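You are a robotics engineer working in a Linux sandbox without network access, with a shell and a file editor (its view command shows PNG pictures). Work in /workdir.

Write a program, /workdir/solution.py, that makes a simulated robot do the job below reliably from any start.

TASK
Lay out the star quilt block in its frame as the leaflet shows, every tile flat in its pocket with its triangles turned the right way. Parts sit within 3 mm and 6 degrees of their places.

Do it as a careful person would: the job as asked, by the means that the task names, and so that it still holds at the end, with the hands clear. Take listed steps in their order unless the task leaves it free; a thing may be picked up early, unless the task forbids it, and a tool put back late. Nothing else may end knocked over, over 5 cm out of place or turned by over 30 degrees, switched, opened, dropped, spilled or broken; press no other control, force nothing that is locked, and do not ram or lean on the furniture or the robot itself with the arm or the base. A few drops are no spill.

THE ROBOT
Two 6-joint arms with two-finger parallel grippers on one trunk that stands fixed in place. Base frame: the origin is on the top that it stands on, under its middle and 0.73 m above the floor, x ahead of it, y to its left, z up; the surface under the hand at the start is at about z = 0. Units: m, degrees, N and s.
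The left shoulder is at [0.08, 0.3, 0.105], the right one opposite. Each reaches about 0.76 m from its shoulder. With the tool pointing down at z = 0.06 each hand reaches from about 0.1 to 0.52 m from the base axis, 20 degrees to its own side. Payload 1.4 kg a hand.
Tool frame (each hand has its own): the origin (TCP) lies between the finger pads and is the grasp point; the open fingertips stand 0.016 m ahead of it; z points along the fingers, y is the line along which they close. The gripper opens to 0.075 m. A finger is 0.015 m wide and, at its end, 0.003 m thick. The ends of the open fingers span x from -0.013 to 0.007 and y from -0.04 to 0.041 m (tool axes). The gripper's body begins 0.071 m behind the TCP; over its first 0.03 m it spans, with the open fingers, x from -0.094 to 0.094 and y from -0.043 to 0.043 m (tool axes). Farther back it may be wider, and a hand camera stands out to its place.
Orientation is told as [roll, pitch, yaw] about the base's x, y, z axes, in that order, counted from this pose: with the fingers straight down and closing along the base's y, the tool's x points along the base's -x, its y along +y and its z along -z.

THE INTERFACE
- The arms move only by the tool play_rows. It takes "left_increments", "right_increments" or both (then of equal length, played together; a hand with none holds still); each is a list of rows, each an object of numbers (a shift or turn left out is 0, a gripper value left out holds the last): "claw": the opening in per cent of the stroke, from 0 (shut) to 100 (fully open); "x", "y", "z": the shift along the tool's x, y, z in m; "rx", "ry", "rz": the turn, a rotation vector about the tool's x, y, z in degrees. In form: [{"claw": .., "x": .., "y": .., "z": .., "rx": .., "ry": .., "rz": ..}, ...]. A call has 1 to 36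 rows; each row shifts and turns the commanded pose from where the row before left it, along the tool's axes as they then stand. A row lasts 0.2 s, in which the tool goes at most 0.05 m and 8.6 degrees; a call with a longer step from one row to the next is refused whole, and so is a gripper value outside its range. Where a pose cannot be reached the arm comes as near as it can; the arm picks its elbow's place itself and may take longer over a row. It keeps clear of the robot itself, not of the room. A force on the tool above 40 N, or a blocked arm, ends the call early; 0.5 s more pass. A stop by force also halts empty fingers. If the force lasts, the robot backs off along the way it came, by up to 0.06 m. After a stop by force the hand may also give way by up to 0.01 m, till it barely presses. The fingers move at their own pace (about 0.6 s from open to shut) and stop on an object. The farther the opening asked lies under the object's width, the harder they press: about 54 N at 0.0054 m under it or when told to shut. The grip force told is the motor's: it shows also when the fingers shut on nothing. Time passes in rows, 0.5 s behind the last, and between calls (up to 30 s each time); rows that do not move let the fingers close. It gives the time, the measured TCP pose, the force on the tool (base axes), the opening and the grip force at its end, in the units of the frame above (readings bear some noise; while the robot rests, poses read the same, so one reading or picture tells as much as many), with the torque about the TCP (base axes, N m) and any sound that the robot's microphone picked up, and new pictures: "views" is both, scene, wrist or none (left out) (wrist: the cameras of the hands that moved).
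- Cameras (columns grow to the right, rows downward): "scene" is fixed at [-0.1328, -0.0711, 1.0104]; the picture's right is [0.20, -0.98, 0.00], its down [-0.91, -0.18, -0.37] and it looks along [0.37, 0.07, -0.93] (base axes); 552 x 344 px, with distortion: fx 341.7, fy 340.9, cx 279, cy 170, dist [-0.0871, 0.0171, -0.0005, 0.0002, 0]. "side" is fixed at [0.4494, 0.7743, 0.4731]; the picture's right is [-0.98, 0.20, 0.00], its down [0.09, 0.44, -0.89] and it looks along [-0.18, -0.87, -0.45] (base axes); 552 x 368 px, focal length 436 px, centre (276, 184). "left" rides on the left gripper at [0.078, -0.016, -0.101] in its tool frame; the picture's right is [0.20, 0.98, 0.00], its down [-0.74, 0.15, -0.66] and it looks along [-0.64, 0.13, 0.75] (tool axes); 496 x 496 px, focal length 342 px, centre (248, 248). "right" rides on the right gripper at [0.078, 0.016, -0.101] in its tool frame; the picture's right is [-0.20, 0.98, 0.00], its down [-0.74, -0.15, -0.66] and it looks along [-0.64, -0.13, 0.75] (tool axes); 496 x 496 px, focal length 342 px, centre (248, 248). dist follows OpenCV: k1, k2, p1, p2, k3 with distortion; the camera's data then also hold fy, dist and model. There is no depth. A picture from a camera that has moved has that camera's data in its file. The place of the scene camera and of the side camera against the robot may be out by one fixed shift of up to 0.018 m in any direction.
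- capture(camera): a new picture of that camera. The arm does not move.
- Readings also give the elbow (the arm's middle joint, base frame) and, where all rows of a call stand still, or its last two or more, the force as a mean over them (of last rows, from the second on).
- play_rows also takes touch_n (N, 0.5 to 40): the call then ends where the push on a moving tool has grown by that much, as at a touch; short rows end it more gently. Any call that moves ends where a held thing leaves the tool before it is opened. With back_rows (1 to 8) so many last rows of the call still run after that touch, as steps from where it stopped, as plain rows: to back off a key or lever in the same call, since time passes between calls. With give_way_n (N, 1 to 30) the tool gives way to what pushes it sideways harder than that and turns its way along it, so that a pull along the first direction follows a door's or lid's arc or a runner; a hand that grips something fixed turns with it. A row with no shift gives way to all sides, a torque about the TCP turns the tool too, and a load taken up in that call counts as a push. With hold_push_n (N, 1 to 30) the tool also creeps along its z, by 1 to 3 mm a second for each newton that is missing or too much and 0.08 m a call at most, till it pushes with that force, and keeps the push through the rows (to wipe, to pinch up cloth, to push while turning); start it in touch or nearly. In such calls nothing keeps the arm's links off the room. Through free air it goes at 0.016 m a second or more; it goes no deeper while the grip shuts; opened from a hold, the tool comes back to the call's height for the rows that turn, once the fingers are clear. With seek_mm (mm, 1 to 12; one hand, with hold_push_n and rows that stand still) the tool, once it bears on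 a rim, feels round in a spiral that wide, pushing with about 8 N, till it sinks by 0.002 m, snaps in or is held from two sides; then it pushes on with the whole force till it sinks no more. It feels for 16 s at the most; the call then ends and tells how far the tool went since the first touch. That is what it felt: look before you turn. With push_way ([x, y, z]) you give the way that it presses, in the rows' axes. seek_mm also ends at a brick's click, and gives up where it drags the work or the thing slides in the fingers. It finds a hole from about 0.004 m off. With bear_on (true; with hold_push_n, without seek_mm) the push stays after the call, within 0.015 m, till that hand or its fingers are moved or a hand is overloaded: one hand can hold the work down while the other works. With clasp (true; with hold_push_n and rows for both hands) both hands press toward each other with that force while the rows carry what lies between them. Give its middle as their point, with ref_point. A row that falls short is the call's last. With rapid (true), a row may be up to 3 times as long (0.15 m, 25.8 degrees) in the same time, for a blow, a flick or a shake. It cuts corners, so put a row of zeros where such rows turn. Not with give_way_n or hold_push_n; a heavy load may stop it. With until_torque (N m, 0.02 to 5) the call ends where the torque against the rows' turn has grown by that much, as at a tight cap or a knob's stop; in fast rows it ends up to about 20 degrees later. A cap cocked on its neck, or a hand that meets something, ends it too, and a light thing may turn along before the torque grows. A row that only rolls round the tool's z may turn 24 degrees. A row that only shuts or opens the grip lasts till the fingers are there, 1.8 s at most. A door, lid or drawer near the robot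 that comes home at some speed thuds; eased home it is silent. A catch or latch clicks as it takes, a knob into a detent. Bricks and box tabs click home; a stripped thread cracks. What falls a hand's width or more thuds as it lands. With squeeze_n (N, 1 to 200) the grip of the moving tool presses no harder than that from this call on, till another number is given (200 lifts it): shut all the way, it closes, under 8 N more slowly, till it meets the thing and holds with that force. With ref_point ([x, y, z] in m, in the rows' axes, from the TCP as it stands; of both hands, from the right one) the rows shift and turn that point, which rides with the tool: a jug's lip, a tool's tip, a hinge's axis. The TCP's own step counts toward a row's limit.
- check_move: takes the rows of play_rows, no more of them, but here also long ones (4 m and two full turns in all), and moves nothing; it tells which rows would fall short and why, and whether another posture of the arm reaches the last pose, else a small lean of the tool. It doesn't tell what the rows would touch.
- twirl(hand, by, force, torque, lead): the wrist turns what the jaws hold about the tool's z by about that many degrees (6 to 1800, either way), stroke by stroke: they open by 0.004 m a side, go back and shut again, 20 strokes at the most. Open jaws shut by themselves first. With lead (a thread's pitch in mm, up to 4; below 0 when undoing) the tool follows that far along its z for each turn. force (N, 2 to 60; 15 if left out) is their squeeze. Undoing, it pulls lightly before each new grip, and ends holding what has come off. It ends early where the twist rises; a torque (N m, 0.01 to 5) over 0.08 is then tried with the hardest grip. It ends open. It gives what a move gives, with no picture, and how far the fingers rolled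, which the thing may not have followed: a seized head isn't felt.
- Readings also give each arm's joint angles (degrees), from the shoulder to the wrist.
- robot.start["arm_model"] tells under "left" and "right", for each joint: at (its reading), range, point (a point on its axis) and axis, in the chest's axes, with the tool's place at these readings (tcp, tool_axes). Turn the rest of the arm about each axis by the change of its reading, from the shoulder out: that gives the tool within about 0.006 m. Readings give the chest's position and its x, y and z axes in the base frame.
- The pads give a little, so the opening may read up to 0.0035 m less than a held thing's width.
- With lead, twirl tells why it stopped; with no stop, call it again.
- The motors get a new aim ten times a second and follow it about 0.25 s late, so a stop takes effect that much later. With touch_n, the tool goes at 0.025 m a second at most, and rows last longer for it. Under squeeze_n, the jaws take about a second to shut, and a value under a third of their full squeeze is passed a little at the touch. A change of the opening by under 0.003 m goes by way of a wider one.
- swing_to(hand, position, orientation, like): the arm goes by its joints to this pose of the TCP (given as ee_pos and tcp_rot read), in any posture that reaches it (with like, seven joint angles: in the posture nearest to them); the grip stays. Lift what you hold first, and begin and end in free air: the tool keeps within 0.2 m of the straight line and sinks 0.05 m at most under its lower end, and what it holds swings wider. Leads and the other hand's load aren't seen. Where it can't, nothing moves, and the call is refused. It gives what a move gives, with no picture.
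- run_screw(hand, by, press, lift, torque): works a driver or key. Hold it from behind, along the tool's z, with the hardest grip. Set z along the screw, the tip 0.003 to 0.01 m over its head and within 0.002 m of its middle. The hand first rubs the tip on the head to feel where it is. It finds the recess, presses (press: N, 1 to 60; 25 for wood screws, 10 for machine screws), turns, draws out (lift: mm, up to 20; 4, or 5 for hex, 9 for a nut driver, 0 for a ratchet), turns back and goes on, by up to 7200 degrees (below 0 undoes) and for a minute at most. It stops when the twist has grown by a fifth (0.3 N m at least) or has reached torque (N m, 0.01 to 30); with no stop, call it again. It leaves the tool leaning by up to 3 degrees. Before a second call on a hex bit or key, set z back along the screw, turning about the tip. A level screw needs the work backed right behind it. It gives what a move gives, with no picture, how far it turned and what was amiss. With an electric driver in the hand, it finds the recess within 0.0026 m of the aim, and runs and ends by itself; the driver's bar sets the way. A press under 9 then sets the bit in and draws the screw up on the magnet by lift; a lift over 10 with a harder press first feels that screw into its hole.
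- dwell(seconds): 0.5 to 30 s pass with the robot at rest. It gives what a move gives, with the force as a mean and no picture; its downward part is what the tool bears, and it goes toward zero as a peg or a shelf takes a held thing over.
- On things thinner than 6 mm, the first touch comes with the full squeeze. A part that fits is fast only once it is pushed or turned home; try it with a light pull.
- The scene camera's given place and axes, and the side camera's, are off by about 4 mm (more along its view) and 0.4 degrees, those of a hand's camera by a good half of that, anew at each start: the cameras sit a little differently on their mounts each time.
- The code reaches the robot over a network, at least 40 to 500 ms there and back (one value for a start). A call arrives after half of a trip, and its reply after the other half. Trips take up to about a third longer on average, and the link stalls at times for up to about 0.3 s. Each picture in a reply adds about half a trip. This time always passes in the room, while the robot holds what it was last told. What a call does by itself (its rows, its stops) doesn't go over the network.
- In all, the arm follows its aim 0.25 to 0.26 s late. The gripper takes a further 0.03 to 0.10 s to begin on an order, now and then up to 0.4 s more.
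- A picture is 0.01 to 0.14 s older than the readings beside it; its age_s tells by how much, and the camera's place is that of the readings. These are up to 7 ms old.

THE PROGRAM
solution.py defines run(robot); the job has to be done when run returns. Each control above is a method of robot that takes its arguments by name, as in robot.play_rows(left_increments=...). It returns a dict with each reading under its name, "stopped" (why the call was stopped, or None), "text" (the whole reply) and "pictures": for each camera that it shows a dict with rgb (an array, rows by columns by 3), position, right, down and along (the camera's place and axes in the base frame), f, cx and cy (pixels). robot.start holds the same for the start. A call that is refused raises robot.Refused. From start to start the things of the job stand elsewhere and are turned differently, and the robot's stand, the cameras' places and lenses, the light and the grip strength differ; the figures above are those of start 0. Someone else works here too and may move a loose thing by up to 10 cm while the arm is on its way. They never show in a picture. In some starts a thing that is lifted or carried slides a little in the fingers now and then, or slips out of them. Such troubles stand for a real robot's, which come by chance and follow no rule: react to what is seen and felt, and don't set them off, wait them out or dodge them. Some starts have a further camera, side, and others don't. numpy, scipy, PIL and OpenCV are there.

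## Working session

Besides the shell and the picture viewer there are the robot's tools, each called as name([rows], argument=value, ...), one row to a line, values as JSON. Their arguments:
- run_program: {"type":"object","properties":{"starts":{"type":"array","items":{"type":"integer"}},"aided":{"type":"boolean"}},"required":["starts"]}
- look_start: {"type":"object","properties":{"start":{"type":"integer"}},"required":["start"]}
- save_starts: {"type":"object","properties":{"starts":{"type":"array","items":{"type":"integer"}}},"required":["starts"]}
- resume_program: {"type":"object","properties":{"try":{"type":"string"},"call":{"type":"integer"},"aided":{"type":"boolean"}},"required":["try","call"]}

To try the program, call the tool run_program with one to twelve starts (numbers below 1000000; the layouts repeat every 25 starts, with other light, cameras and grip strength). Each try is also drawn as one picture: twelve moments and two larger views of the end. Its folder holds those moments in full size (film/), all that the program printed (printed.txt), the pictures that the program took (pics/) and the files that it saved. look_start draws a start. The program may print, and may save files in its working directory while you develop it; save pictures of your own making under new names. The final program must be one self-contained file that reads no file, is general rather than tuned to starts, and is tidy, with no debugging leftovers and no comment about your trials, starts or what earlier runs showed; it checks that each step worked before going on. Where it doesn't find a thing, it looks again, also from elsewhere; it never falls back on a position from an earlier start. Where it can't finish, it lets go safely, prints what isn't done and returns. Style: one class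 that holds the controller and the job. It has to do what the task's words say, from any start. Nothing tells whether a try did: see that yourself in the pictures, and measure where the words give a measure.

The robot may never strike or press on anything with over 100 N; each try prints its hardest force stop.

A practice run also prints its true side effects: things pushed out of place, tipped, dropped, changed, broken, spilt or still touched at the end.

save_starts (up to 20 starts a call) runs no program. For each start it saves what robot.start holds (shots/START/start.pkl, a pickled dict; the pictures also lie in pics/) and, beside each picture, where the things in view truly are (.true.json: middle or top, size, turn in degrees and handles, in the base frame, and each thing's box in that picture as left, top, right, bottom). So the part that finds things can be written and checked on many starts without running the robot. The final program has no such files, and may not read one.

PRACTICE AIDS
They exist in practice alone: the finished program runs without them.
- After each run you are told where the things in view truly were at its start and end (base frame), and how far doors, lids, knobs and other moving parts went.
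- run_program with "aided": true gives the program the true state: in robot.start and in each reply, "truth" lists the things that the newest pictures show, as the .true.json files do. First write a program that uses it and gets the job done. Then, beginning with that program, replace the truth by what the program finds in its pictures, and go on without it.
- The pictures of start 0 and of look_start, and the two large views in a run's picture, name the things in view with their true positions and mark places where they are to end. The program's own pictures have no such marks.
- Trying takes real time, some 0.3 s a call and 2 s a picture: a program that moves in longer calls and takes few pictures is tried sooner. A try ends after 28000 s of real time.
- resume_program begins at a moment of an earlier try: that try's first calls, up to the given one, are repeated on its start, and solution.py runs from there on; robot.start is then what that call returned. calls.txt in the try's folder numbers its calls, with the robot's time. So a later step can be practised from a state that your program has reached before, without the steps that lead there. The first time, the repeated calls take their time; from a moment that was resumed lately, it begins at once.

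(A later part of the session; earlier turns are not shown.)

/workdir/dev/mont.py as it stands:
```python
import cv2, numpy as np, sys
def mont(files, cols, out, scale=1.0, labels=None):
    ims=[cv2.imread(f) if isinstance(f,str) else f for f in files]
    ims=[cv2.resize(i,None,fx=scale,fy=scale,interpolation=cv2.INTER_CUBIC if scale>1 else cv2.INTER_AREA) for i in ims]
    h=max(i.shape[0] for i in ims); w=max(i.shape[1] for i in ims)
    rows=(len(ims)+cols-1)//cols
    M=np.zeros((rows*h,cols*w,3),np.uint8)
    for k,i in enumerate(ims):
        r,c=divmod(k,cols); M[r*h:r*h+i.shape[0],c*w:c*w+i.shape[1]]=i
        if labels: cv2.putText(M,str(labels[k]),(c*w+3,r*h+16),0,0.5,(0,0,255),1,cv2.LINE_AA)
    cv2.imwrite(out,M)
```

View /workdir/view/a.png

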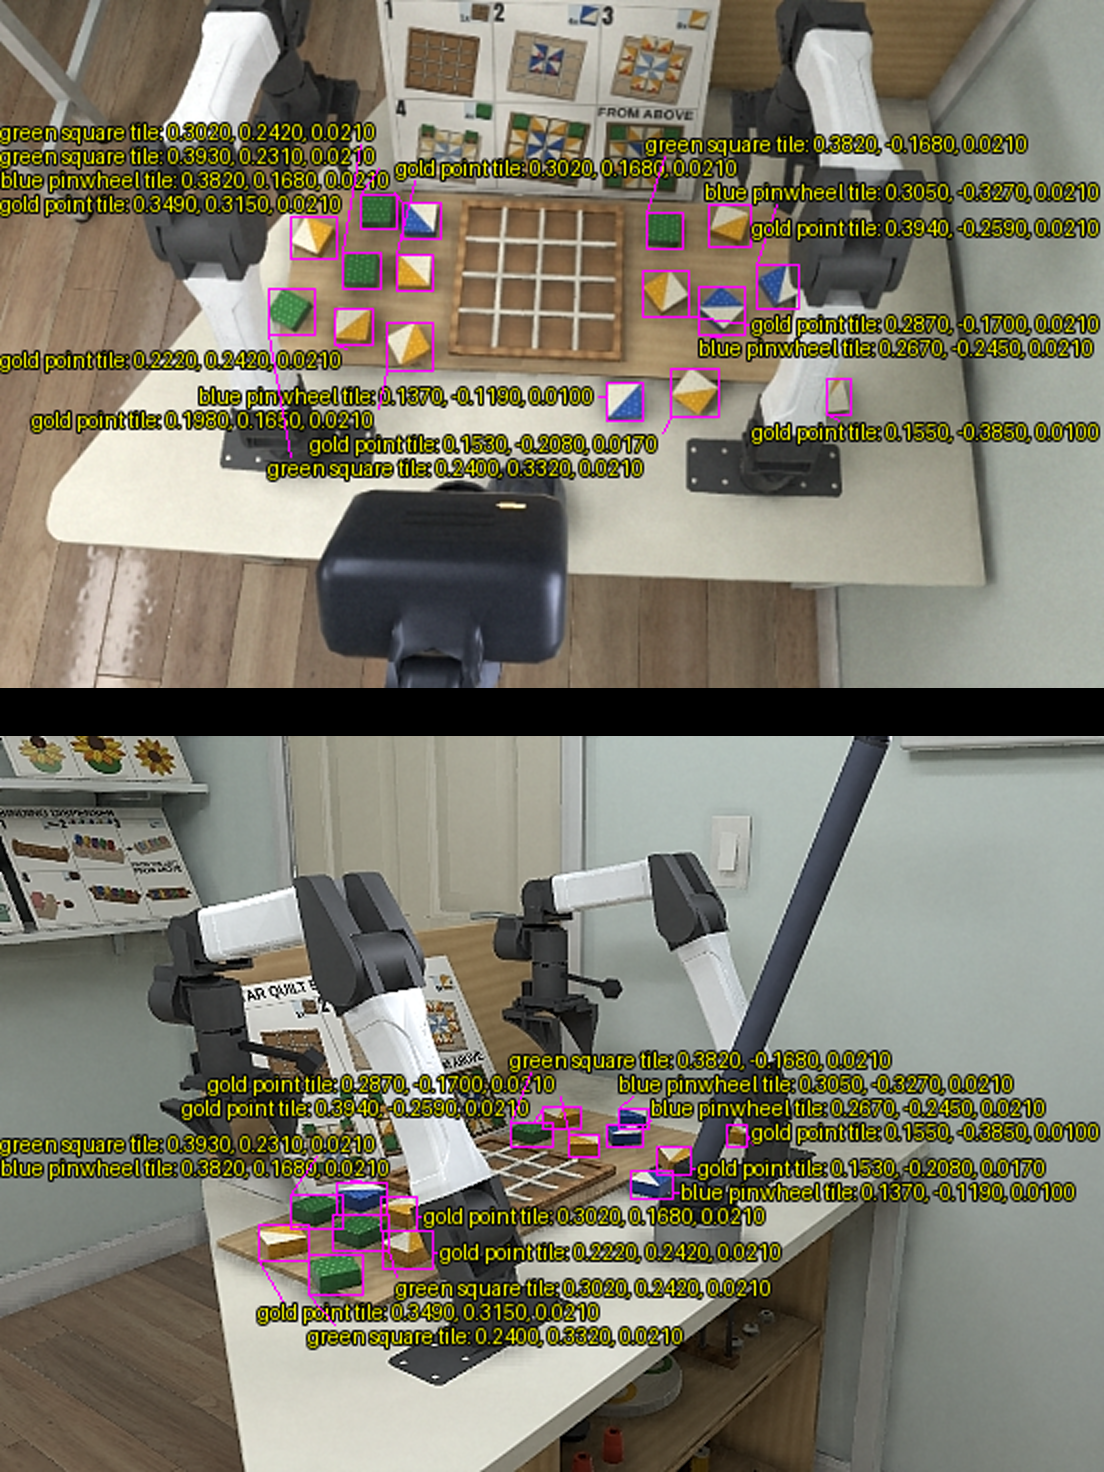

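View /workdir/view/b.png

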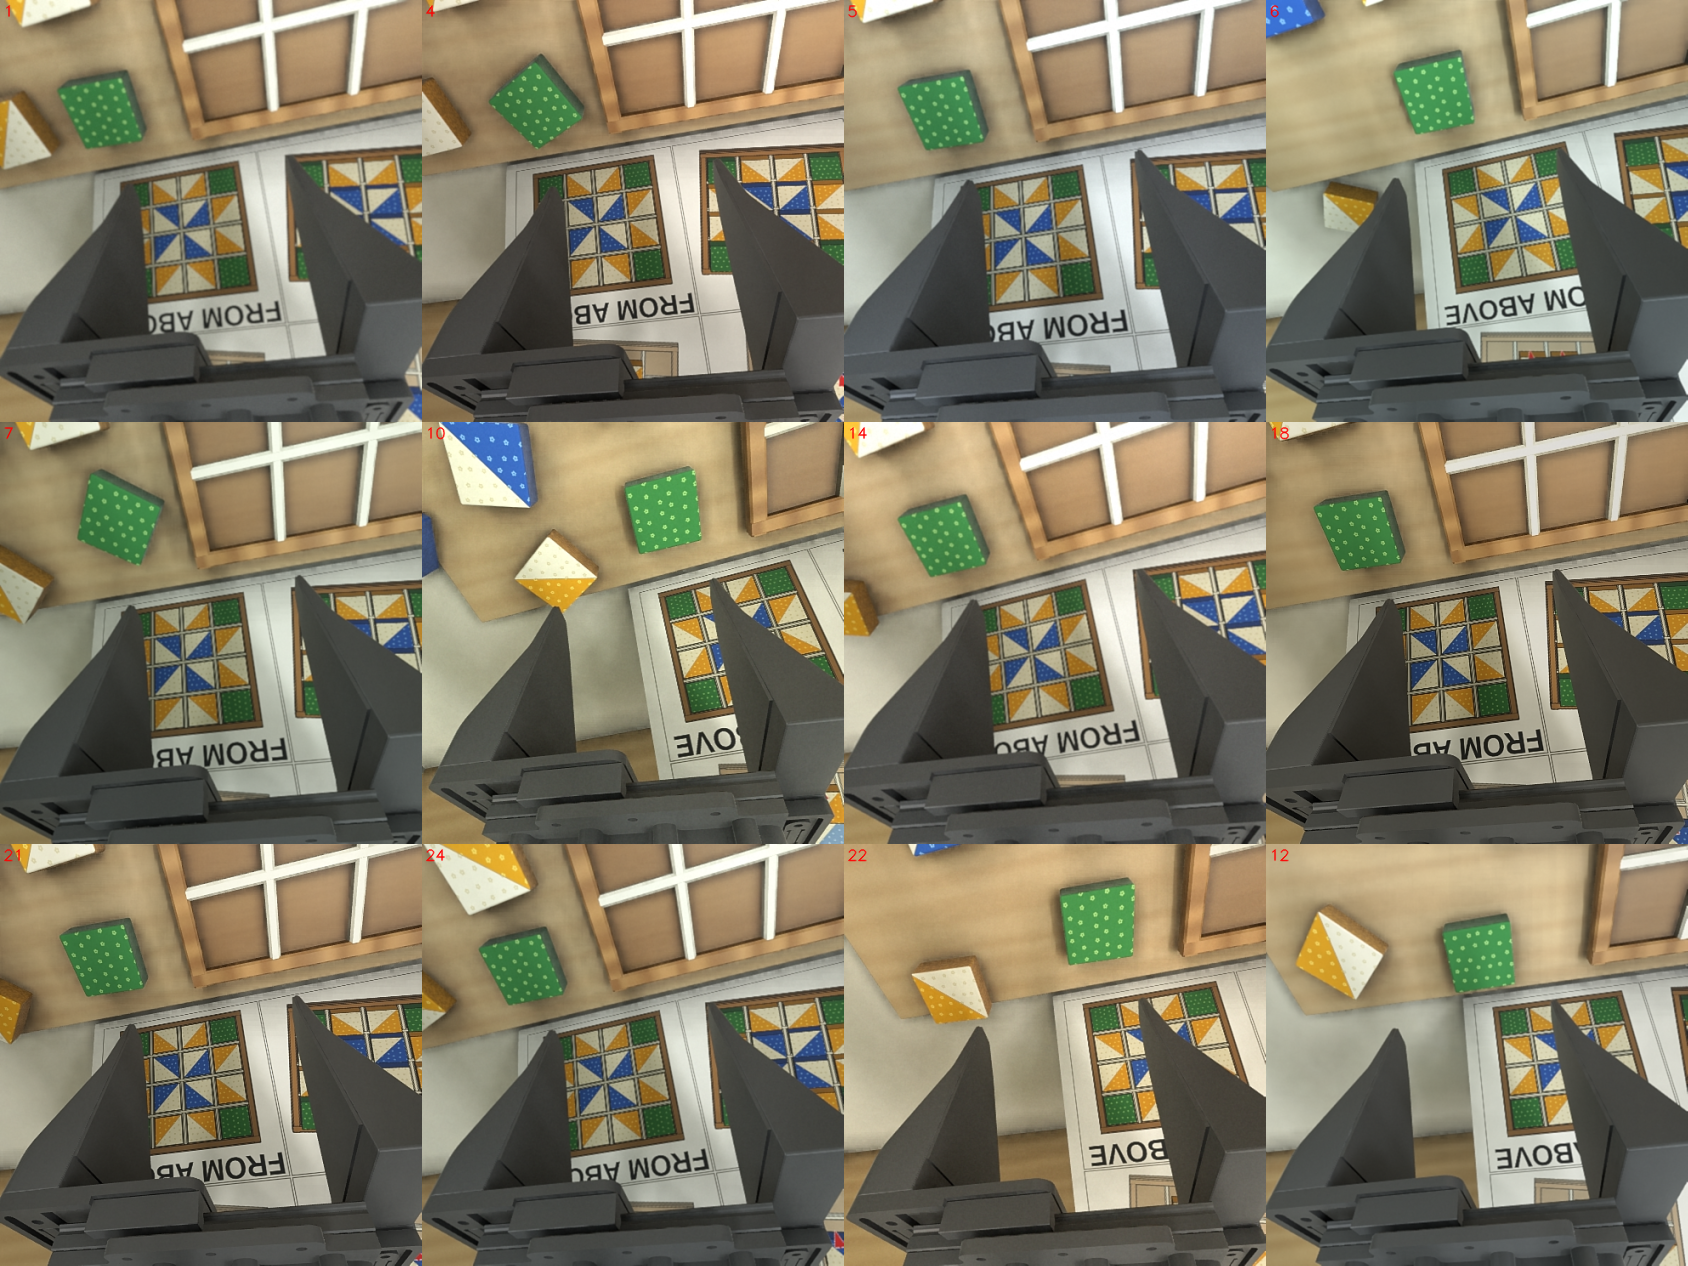

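```bash
cd /workdir; python3 -c "
import sys; sys.path.insert(0,'dev')
from mont import *
ims=[]
for i,(x0,y0) in zip((6,7,24,4),((180,150),(130,190),(130,190),(110,160))):
    im=cv2.imread(f'shots/{i}/pics/000_right.png')[y0:y0+220,x0:x0+220]
    ims.append(cv2.rotate(im,cv2.ROTATE_180))
mont(ims,2,'view/a.png',3.5)
"
```

```text
(no output)
```

View /workdir/view/a.png

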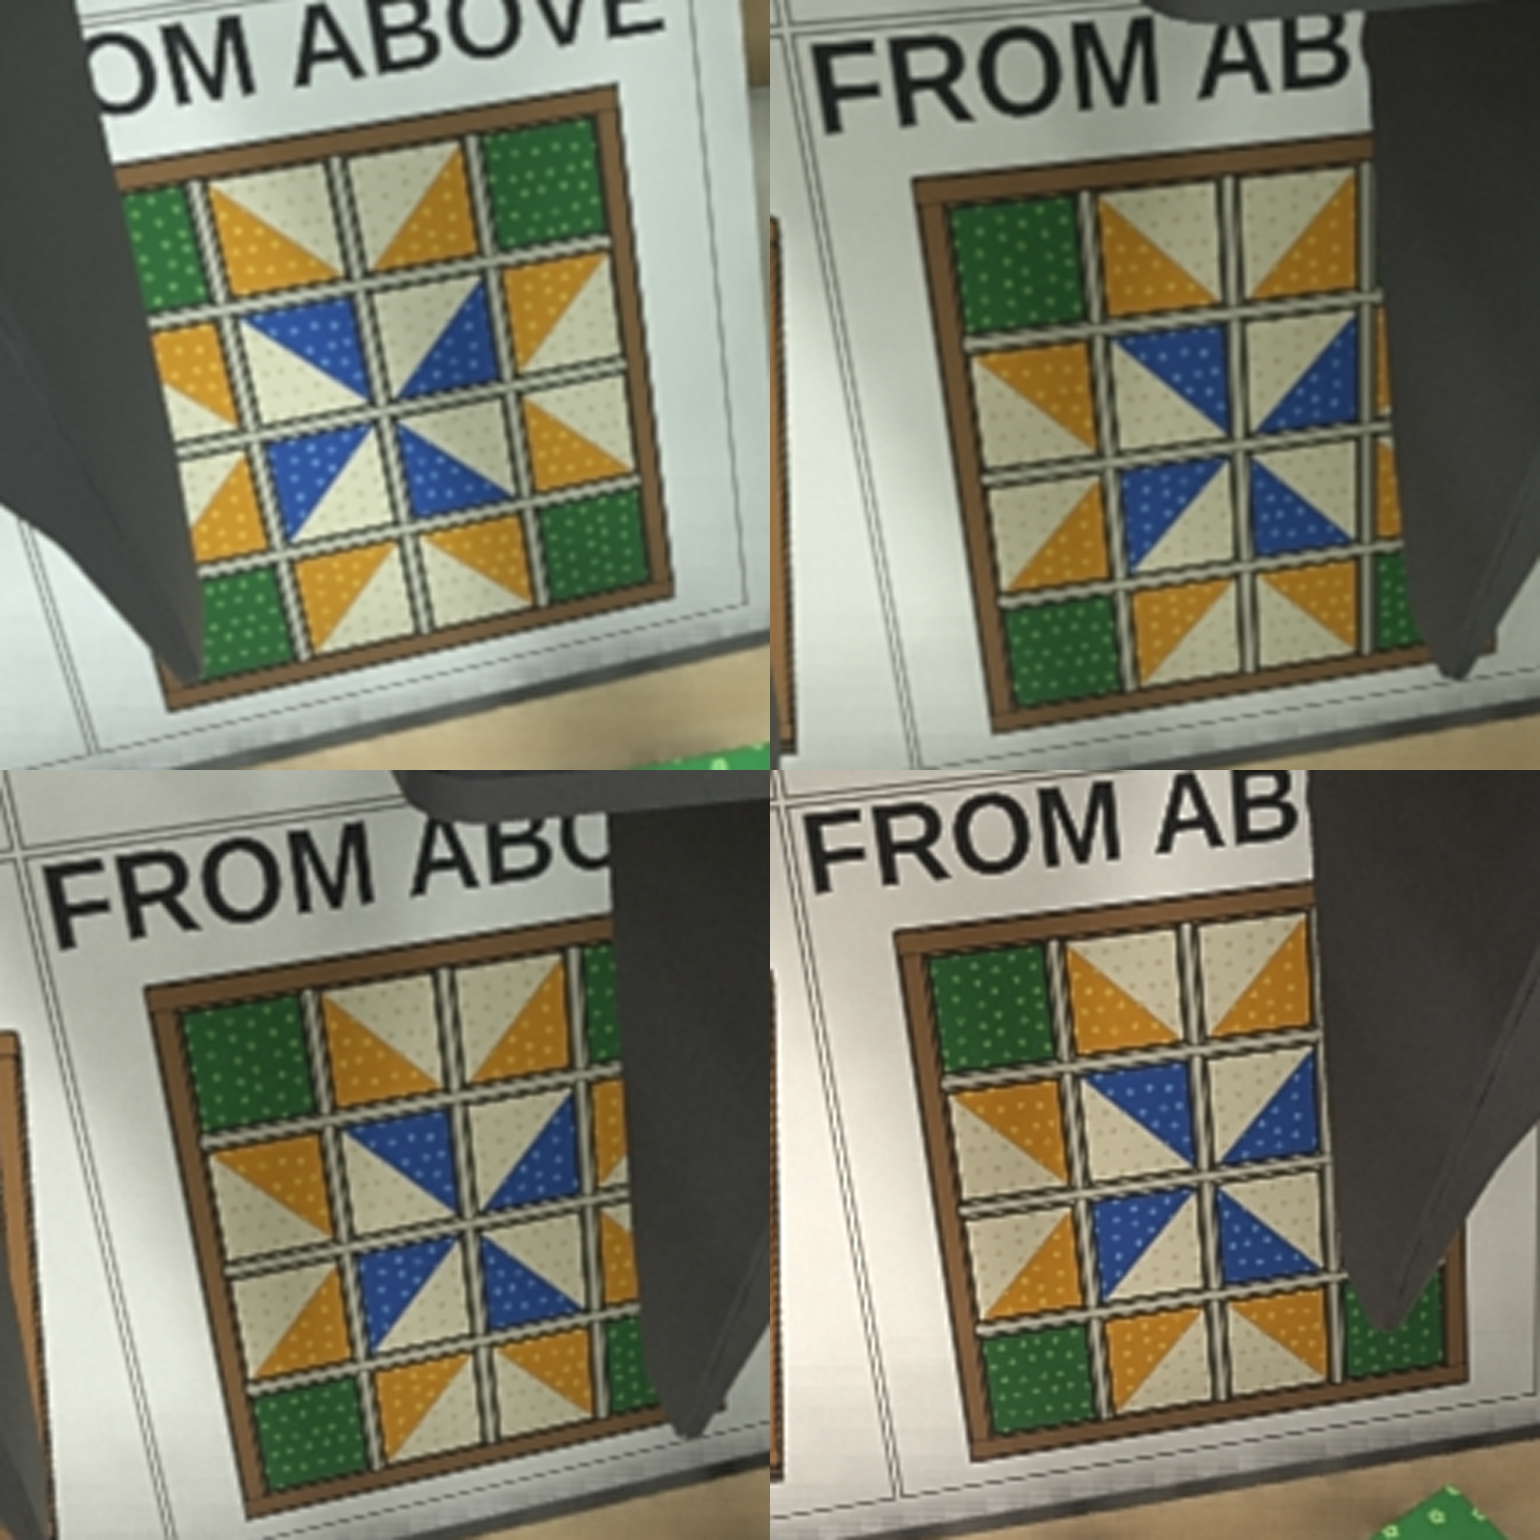

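```bash
cd /workdir; cat > dev/kin.py <<'E'
import numpy as np, pickle
from scipy.spatial.transform import Rotation as Rot
R0=np.diag([-1.,1,-1])
def rot_of(rpy): return Rot.from_euler('xyz',rpy,degrees=True).as_matrix()@R0
def rv(v): return Rot.from_rotvec(v).as_matrix()
class Kin:
    def __init__(s,m,chest):
        idx=[0,1,3,4,5,6]
        s.at=np.radians(np.array(m['at'])[idx]); s.rng=np.radians(np.array(m['range'])[idx])
        s.pt=np.array(m['point'])[idx]+chest; s.ax=np.array(m['axis'])[idx]; s.ax/=np.linalg.norm(s.ax,axis=1)[:,None]
        s.tcp=np.array(m['tcp'])+chest; u,_,v=np.linalg.svd(np.array(m['tool_axes']).T); s.R=u@v
    def fk(s,q,jac=False):
        R=np.eye(3);t=np.zeros(3);A=[];P=[]
        for i in range(6):
            A.append(R@s.ax[i]);P.append(R@s.pt[i]+t)
            r=rv(s.ax[i]*(q[i]-s.at[i])); t=R@(s.pt[i]-r@s.pt[i])+t; R=R@r
        p=R@s.tcp+t
        if jac:
            A=np.array(A);P=np.array(P)
            return p,R@s.R,np.vstack([np.cross(A,p-P).T,A.T]),P
        return p,R@s.R
    def ik(s,p,R,q):
        q=q.copy()
        for it in range(60):
            pp,RR,J,_=s.fk(q,True)
            e=np.r_[p-pp,0.2*Rot.from_matrix(R@RR.T).as_rotvec()]; J[3:]*=0.2
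            if np.abs(e).max()<1e-5: return q,True
            d=np.linalg.solve(J.T@J+1e-5*np.eye(6),J.T@e); d*=min(1,0.4/np.abs(d).max())
            q=np.clip(q+d,s.rng[:,0],s.rng[:,1])
        return q,False
if __name__=='__main__':
    d=pickle.load(open('shots/0/start.pkl','rb'))
    k=Kin(d['arm_model']['right'],np.array(d['chest position']))
    for lean in (0,10,20,30,-10):
      for z in (0.02,0.04,0.07,0.1,0.14,0.18):
        ok=[];q=k.at
        for r in np.arange(0.02,0.7,0.005):
            q2,g=k.ik(np.array([0.06+r,-0.3,z]),rot_of([0,-lean,0]),k.at)
            if g: ok.append((r,np.degrees(q2).round()))
        print(lean,z,'%.3f %.3f'%(ok[0][0],ok[-1][0]),ok[0][1],ok[-1][1]) if ok else print(lean,z,None)
E
python3 dev/kin.py; python3 - <<'E'
import json,glob,numpy as np
for s in range(25):
    th={}
    for f in glob.glob(f'/workdir/shots/{s}/pics/*.true.json'):
        for t in json.load(open(f))['things']: th[(t['name'],tuple(t['centre']))]=t
    P=np.array([k[1] for k in th])
    rl=np.hypot(P[:,0]-.06,P[:,1]-.3); rr=np.hypot(P[:,0]-.06,P[:,1]+.3)
    D=np.hypot(*(P[:,None,:2]-P[None,:,:2]).T)+np.eye(16)
    print(s,'min r %.3f'%np.minimum(rl,rr).min(),'max of min r %.3f'%np.minimum(rl,rr).max(),'closest',np.sort(D.min(0))[:6:2].round(3), sorted(np.minimum(rl,rr).round(2))[:3])
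E
```

```text
0 0.02 0.020 0.465 [  0. -52. 157.  75.  90.   0.] [ 0. 66. 27. 87. 90.  0.]
0 0.04 0.020 0.455 [  0. -52. 153.  79.  90.   0.] [ 0. 61. 32. 87. 90.  0.]
0 0.07 0.020 0.435 [  0. -51. 146.  85.  90.   0.] [ 0. 53. 40. 87. 90.  0.]
0 0.1 0.035 0.410 [  0. -45. 138.  88.  90.   0.] [ 0. 45. 48. 87. 90.  0.]
0 0.14 0.085 0.360 [  0. -32. 124.  88.  90.   0.] [ 0. 31. 61. 88. 90.  0.]
0 0.18 0.220 0.225 [ 0. -1. 93. 88. 90.  0.] [ 0.  0. 92. 88. 90.  0.]
10 0.02 0.020 0.505 [  0. -67. 158.  80.  90.   0.] [ 0. 65. 28. 77. 90.  0.]
10 0.04 0.020 0.500 [  0. -66. 153.  83.  90.   0.] [ 0. 64. 25. 81. 90.  0.]
10 0.07 0.020 0.485 [  0. -63. 146.  87.  90.   0.] [ 0. 58. 30. 82. 90.  0.]
10 0.1 0.035 0.470 [  0. -56. 138.  87.  90.   0.] [ 0. 54. 30. 86. 90.  0.]
10 0.14 0.070 0.440 [  0. -44. 127.  87.  90.   0.] [ 0. 45. 37. 88. 90.  0.]
10 0.18 0.120 0.385 [  0. -30. 113.  88.  90.   0.] [ 0. 30. 53. 87. 90.  0.]
20 0.02 0.020 0.550 [  1. -83. 157.  85.  90.   1.] [ 0. 66. 26. 68. 90.  0.]
20 0.04 0.020 0.545 [  1. -79. 153.  86.  90.   1.] [ 0. 66. 21. 72. 90.  0.]
20 0.07 0.025 0.530 [  1. -73. 146.  87.  90.   1.] [ 0. 59. 28. 73. 90.  0.]
20 0.1 0.035 0.520 [  0. -66. 139.  87.  90.   0.] [ 0. 62. 16. 82. 90.  0.]
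20 0.14 0.055 0.495 [  0. -57. 129.  88.  90.   0.] [ 0. 53. 24. 84. 90.  0.]
20 0.18 0.090 0.465 [  0. -45. 118.  87.  90.   0.] [ 0. 46. 27. 88. 90.  0.]
30 0.02 0.055 0.595 [  1. -87. 159.  77.  90.   1.] [ 0. 68. 25. 57. 90.  0.]
30 0.04 0.040 0.590 [ -1. -87. 154.  83.  89.  -1.] [ 0. 68. 21. 61. 90.  0.]
30 0.07 0.030 0.580 [ -0. -84. 146.  87.  90.  -0.] [ 0. 67. 15. 68. 90.  0.]
30 0.1 0.035 0.565 [ -1. -77. 140.  87.  90.  -1.] [ 0. 60. 22. 68. 90.  0.]
30 0.14 0.050 0.545 [  1. -67. 131.  87.  91.   1.] [ 0. 58. 15. 76. 90.  0.]
30 0.18 0.065 0.515 [  0. -59. 121.  88.  90.   0.] [ 0. 48. 26. 77. 90.  0.]
-10 0.02 0.020 0.410 [  0. -37. 156.  71.  90.   0.] [ 0. 58. 46. 87. 90.  0.]
-10 0.04 0.020 0.395 [  0. -38. 152.  76.  90.   0.] [ 0. 52. 52. 87. 90.  0.]
-10 0.07 0.020 0.370 [  0. -39. 145.  84.  90.   0.] [ 0. 44. 59. 87. 90.  0.]
-10 0.1 0.040 0.335 [  0. -34. 137.  87.  90.   0.] [ 0. 34. 68. 87. 90.  0.]
-10 0.14 0.125 0.250 [  0. -14. 116.  88.  90.   0.] [ 0. 14. 88. 88. 90.  0.]
-10 0.18 None
0 min r 0.088 max of min r 0.420 closest [0.063 0.069 0.074] [np.float64(0.09), np.float64(0.16), np.float64(0.16)]
1 min r 0.133 max of min r 0.431 closest [0.074 0.074 0.078] [np.float64(0.13), np.float64(0.17), np.float64(0.2)]
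2 min r 0.165 max of min r 0.397 closest [0.065 0.066 0.074] [np.float64(0.17), np.float64(0.17), np.float64(0.18)]
3 min r 0.140 max of min r 0.402 closest [0.065 0.074 0.074] [np.float64(0.14), np.float64(0.15), np.float64(0.17)]
4 min r 0.176 max of min r 0.419 closest [0.074 0.074 0.074] [np.float64(0.18), np.float64(0.18), np.float64(0.23)]
5 min r 0.148 max of min r 0.428 closest [0.066 0.074 0.074] [np.float64(0.15), np.float64(0.22), np.float64(0.22)]
6 min r 0.174 max of min r 0.437 closest [0.068 0.074 0.08 ] [np.float64(0.17), np.float64(0.19), np.float64(0.19)]
7 min r 0.165 max of min r 0.411 closest [0.061 0.071 0.071] [np.float64(0.17), np.float64(0.18), np.float64(0.25)]
8 min r 0.143 max of min r 0.418 closest [0.073 0.074 0.074] [np.float64(0.14), np.float64(0.17), np.float64(0.17)]
9 min r 0.165 max of min r 0.411 closest [0.062 0.074 0.077] [np.float64(0.16), np.float64(0.17), np.float64(0.18)]
10 min r 0.165 max of min r 0.397 closest [0.072 0.074 0.077] [np.float64(0.17), np.float64(0.18), np.float64(0.2)]
11 min r 0.154 max of min r 0.397 closest [0.064 0.066 0.074] [np.float64(0.15), np.float64(0.17), np.float64(0.17)]
12 min r 0.156 max of min r 0.419 closest [0.064 0.067 0.076] [np.float64(0.16), np.float64(0.17), np.float64(0.19)]
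13 min r 0.127 max of min r 0.348 closest [0.064 0.074 0.078] [np.float64(0.13), np.float64(0.13), np.float64(0.17)]
14 min r 0.146 max of min r 0.436 closest [0.074 0.074 0.074] [np.float64(0.15), np.float64(0.17), np.float64(0.25)]
15 min r 0.098 max of min r 0.370 closest [0.07  0.074 0.08 ] [np.float64(0.1), np.float64(0.12), np.float64(0.15)]
16 min r 0.127 max of min r 0.368 closest [0.071 0.071 0.074] [np.float64(0.13), np.float64(0.14), np.float64(0.15)]
17 min r 0.132 max of min r 0.422 closest [0.074 0.074 0.074] [np.float64(0.13), np.float64(0.17), np.float64(0.17)]
18 min r 0.136 max of min r 0.434 closest [0.061 0.074 0.075] [np.float64(0.14), np.float64(0.18), np.float64(0.23)]
19 min r 0.133 max of min r 0.397 closest [0.069 0.069 0.073] [np.float64(0.13), np.float64(0.13), np.float64(0.14)]
20 min r 0.095 max of min r 0.397 closest [0.071 0.073 0.074] [np.float64(0.09), np.float64(0.1), np.float64(0.16)]
21 min r 0.154 max of min r 0.419 closest [0.068 0.074 0.08 ] [np.float64(0.15), np.float64(0.21), np.float64(0.22)]
22 min r 0.105 max of min r 0.397 closest [0.074 0.074 0.077] [np.float64(0.1), np.float64(0.15), np.float64(0.17)]
23 min r 0.098 max of min r 0.359 closest [0.057 0.064 0.066] [np.float64(0.1), np.float64(0.13), np.float64(0.14)]
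24 min r 0.176 max of min r 0.419 closest [0.065 0.074 0.074] [np.float64(0.18), np.float64(0.18), np.float64(0.23)]
```

```bash
cd /workdir; cat > dev/exphead.py <<'E'
import numpy as np, pickle, time
from scipy.spatial.transform import Rotation as Rot
R0=np.diag([-1.,1,-1])
def rot_of(rpy): return Rot.from_euler('xyz',rpy,degrees=True).as_matrix()@R0
def rpy_of(R): return Rot.from_matrix(R@R0).as_euler('xyz',degrees=True)
def rv(v): return Rot.from_rotvec(v).as_matrix()
LOG=[]
class X:
    def __init__(s,robot):
        s.r=robot; s.last=robot.start; LOG.append(('start',{},robot.start))
        s.cmd={h:s.pose(h) for h in ('left','right')}
    def pose(s,h): return np.array(s.last[h+'_ee_pos']),rot_of(s.last[h+'_tcp_rot'])
    def call(s,name,**k):
        o=getattr(s.r,name)(**k); LOG.append((name,k,o))
        if 'left_ee_pos' in o: s.last=o
        return o
    def rows(s,h,p1,R1,step=0.03,ang=7,frm=None):
        p0,Ra=frm or s.cmd[h]
        w=Rot.from_matrix(Ra.T@R1).as_rotvec()
        n=max(1,int(np.ceil(max(np.linalg.norm(p1-p0)/step,np.degrees(np.linalg.norm(w))/ang))))
        out=[]
        for i in range(n):
            R=Ra@rv(w*i/n); d=R.T@(p1-p0)/n; a=np.degrees(w/n)
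            out.append(dict(x=d[0],y=d[1],z=d[2],rx=a[0],ry=a[1],rz=a[2]))
        return [{k:float(v) for k,v in r.items()} for r in out]
    def go(s,h,p,rpy,views=None,step=0.03,tag='',claw=None,**k):
        p=np.array(p,float);R=rot_of(rpy) if np.ndim(rpy)==1 else rpy
        rows=s.rows(h,p,R,step)
        if claw is not None: rows[0]['claw']=claw
        if views: k['views']=views
        o=s.call('play_rows',**{h+'_increments':rows},**k); s.cmd[h]=(p,R); s.show(h,tag); return o
    def show(s,h,tag=''):
        o=s.last; p,R=s.pose(h)
        print(len(LOG)-1,tag,'t%.1f'%o['clock'],'cmd',(s.cmd[h][0]*1000).round(1),'err',((p-s.cmd[h][0])*1000).round(1),'rot',np.degrees(Rot.from_matrix(R@s.cmd[h][1].T).as_rotvec()).round(1),'F',o[h+'_ft_force'],'q',o[h+'_joint angles'],'w',o[h+'_width'],o['stopped'] or '')
    def save(s): pickle.dump(LOG,open('log.pkl','wb'))
E
cat dev/exphead.py > solution.py; cat >> solution.py <<'E'
def run(robot):
    x=X(robot); h='right'
    try:
        o=x.call('play_rows',right_increments=[{}]); x.show(h,'zero'); print(o['text']); print(o.keys())
        o=x.call('play_rows',right_increments=[{}]); x.show(h,'zero')
        o=x.call('check_move',right_increments=[{'x':-0.3}]); print(o)
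        x.go(h,[0.33,-0.25,0.14],[0,0,0],'wrist')
        x.go(h,[0.33,-0.06,0.12],[0,0,0],'both')
        x.go(h,[0.30,-0.03,0.12],[0,0,30],'wrist')
        x.go(h,[0.30,-0.03,0.07],[0,0,0],'wrist')
        p=np.array([0.30,-0.03,0.07])
        for ax in range(3):
            for sg in (1,-1):
                for i in range(8):
                    p=p.copy();p[ax]+=sg*0.001
                    x.go(h,p,[0,0,0],tag='ax%d'%ax)
        x.go(h,p,[0,0,0],'wrist',claw=60)
        x.go(h,p,[0,0,0],'wrist',claw=0)
        x.go(h,[0.28,-0.03,0.08],[0,0,90],'both',claw=100)
        x.go(h,[0.26,-0.08,0.08],[0,0,-60],'both')
        x.go(h,[0.33,-0.09,0.06],[0,0,0],'both')
        o=x.call('capture',camera='side'); print(o.keys(),o['text'])
    finally: x.save()
E
```

```text
(no output)
```

run_program(starts=[13], aided=true)

```text
start 13: the program ran to its end; ended at 62 s after 61 calls; force stops 0; side effects: none; picture: runs/004_start13/film.png
truly, at the start (base frame, m): blue pinwheel tile middle [0.137, -0.119, 0.01], turned 5.0 degrees; blue pinwheel tile middle [0.267, -0.245, 0.021], turned 138.0 degrees; blue pinwheel tile middle [0.305, -0.327, 0.021], turned -149.0 degrees; blue pinwheel tile middle [0.382, 0.168, 0.021], turned -91.0 degrees; gold point tile middle [0.222, 0.242, 0.021], turned 0.0 degrees; gold point tile middle [0.394, -0.259, 0.021], turned -18.0 degrees; gold point tile middle [0.198, 0.165, 0.021], turned 33.0 degrees; gold point tile middle [0.287, -0.17, 0.021], turned -143.0 degrees; gold point tile middle [0.155, -0.385, 0.01], turned -171.0 degrees; gold point tile middle [0.153, -0.208, 0.017], turned -35.0 degrees; gold point tile middle [0.349, 0.315, 0.021], turned 69.0 degrees; gold point tile middle [0.302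, 0.168, 0.021], turned -89.0 degrees; green square tile middle [0.393, 0.231, 0.021], turned 91.0 degrees; green square tile middle [0.382, -0.168, 0.021], turned 177.0 degrees; green square tile middle [0.302, 0.242, 0.021], turned -178.0 degrees; green square tile middle [0.24, 0.332, 0.021], turned 65.0 degrees
truly, at the end (base frame, m): blue pinwheel tile middle [0.137, -0.119, 0.01], turned 5.0 degrees; blue pinwheel tile middle [0.267, -0.245, 0.021], turned 138.0 degrees; blue pinwheel tile middle [0.305, -0.327, 0.021], turned -149.0 degrees; blue pinwheel tile middle [0.382, 0.168, 0.021], turned -91.0 degrees; gold point tile middle [0.222, 0.242, 0.021], turned 0.0 degrees; gold point tile middle [0.394, -0.259, 0.021], turned -18.0 degrees; gold point tile middle [0.198, 0.165, 0.021], turned 33.0 degrees; gold point tile middle [0.287, -0.17, 0.021], turned -143.0 degrees; gold point tile middle [0.155, -0.385, 0.01], turned -171.0 degrees; gold point tile middle [0.153, -0.208, 0.017], turned -35.0 degrees; gold point tile middle [0.349, 0.315, 0.021], turned 69.0 degrees; gold point tile middle [0.302, 0.168, 0.021], turned -89.0 degrees; green square tile middle [0.393, 0.231, 0.021], turned 91.0 degrees; green square tile middle [0.382, -0.168, 0.021], turned 177.0 degrees; green square tile middle [0.302, 0.242, 0.021], turned -178.0 degrees; green square tile middle [0.24, 0.332, 0.021], turned 65.0 degrees
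 0.2 -0.1] F [-2.9, -1.6, -1.7] q [43.6, 27.5, 0.0, 82.5, 70.3, 90.0, 43.6] w 0.075 
45 ax2 t39.9 cmd [300. -30.  76.] err [ 0.6  0.4 -2.4] rot [ 0.   0.  -0.1] F [0.4, -0.1, -0.3] q [43.5, 27.4, 0.0, 82.1, 70.5, 90.0, 43.6] w 0.075 
46 ax2 t40.7 cmd [300. -30.  77.] err [ 0.5  0.  -2.9] rot [-0.1  0.1 -0.1] F [-0.6, 0.3, -0.6] q [43.5, 27.4, 0.0, 82.0, 70.7, 90.0, 43.6] w 0.075 
47 ax2 t41.5 cmd [300. -30.  78.] err [ 0.5 -0.4 -3.9] rot [-0.1  0.1 -0.1] F [-1.2, 0.2, -1.0] q [43.5, 27.4, 0.0, 82.0, 70.7, 90.0, 43.6] w 0.075 
48 ax2 t42.5 cmd [300. -30.  77.] err [ 0.6 -1.  -2.3] rot [-0.1  0.2 -0.2] F [0.4, 0.3, -0.2] q [43.4, 27.4, 0.0, 82.0, 70.9, 90.0, 43.5] w 0.075 
49 ax2 t43.4 cmd [300. -30.  76.] err [ 0.3 -0.7 -1.3] rot [-0.1  0.2 -0.1] F [2.2, 1.4, 0.3] q [43.4, 27.4, 0.0, 82.0, 70.8, 90.0, 43.6] w 0.075 
50 ax2 t44.2 cmd [300. -30.  75.] err [ 0.  -0.5 -1.1] rot [-0.1  0.2 -0.1] F [0.8, 1.3, 0.8] q [43.5, 27.4, 0.0, 82.1, 70.7, 90.0, 43.6] w 0.075 
51 ax2 t45.0 cmd [300. -30.  74.] err [ 0.3 -0.7 -0.2] rot [-0.2  0.2 -0.1] F [0.1, -0.1, -0.6] q [43.4, 27.5, 0.0, 82.1, 70.7, 90.0, 43.5] w 0.075 
52 ax2 t45.8 cmd [300. -30.  73.] err [ 0.7 -0.3  0.3] rot [-0.1  0.1 -0.1] F [1.0, 1.3, 0.9] q [43.4, 27.4, 0.0, 82.2, 70.5, 90.0, 43.5] w 0.075 
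53 ax2 t46.6 cmd [300. -30.  72.] err [-0.6  0.4  0.1] rot [-0.1  0.1  0. ] F [3.0, 2.0, 1.6] q [43.6, 27.4, 0.0, 82.5, 70.2, 90.0, 43.6] w 0.075 
54 ax2 t47.5 cmd [300. -30.  71.] err [-0.4 -0.4 -0.2] rot [-0.2  0.2  0. ] F [1.4, 1.2, 0.8] q [43.5, 27.4, 0.0, 82.8, 70.0, 90.0, 43.6] w 0.075 
55 ax2 t48.3 cmd [300. -30.  70.] err [0.  0.  0.6] rot [-0.1  0.1  0. ] F [-0.6, 0.3, 0.5] q [43.5, 27.4, 0.0, 82.8, 69.9, 90.0, 43.6] w 0.075 
56  t49.3 cmd [300. -30.  70.] err [-0.3  0.2  0.8] rot [-0.1  0.1  0. ] F [-0.9, -0.9, -1.0] q [43.6, 27.4, 0.0, 82.8, 69.9, 90.0, 43.6] w 0.045 
57  t50.6 cmd [300. -30.  70.] err [0.  0.  0.8] rot [-0.1  0.1  0. ] F [-1.1, -0.4, 0.1] q [43.5, 27.4, 0.0, 82.8, 69.9, 90.0, 43.6] w 0.0 
58  t53.9 cmd [280. -30.  80.] err [ 0.7 -0.4 -1. ] rot [-0.1  0.1 -0.2] F [3.1, 6.2, 1.5] q [54.8, 25.4, 0.0, 83.9, 70.8, 90.0, -34.9] w 0.075 
59  t59.0 cmd [260. -80.  80.] err [ 1.2  1.5 -0.3] rot [-0.2  0.1  0.3] F [2.6, 2.6, 0.5] q [39.4, 4.8, 0.0, 109.9, 65.5, 90.1, 99.2] w 0.075 
60  t61.5 cmd [330. -90.  60.] err [-0.3 -0.1  0.7] rot [ 0.1 -0.4 -0.1] F [-1.2, -0.4, -1.3] q [33.8, 24.1, 0.0, 89.9, 65.7, 90.1, 33.9] w 0.075 
dict_keys(['stopped', 'text', 'taken', 'truth', 'pictures']) taken
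```

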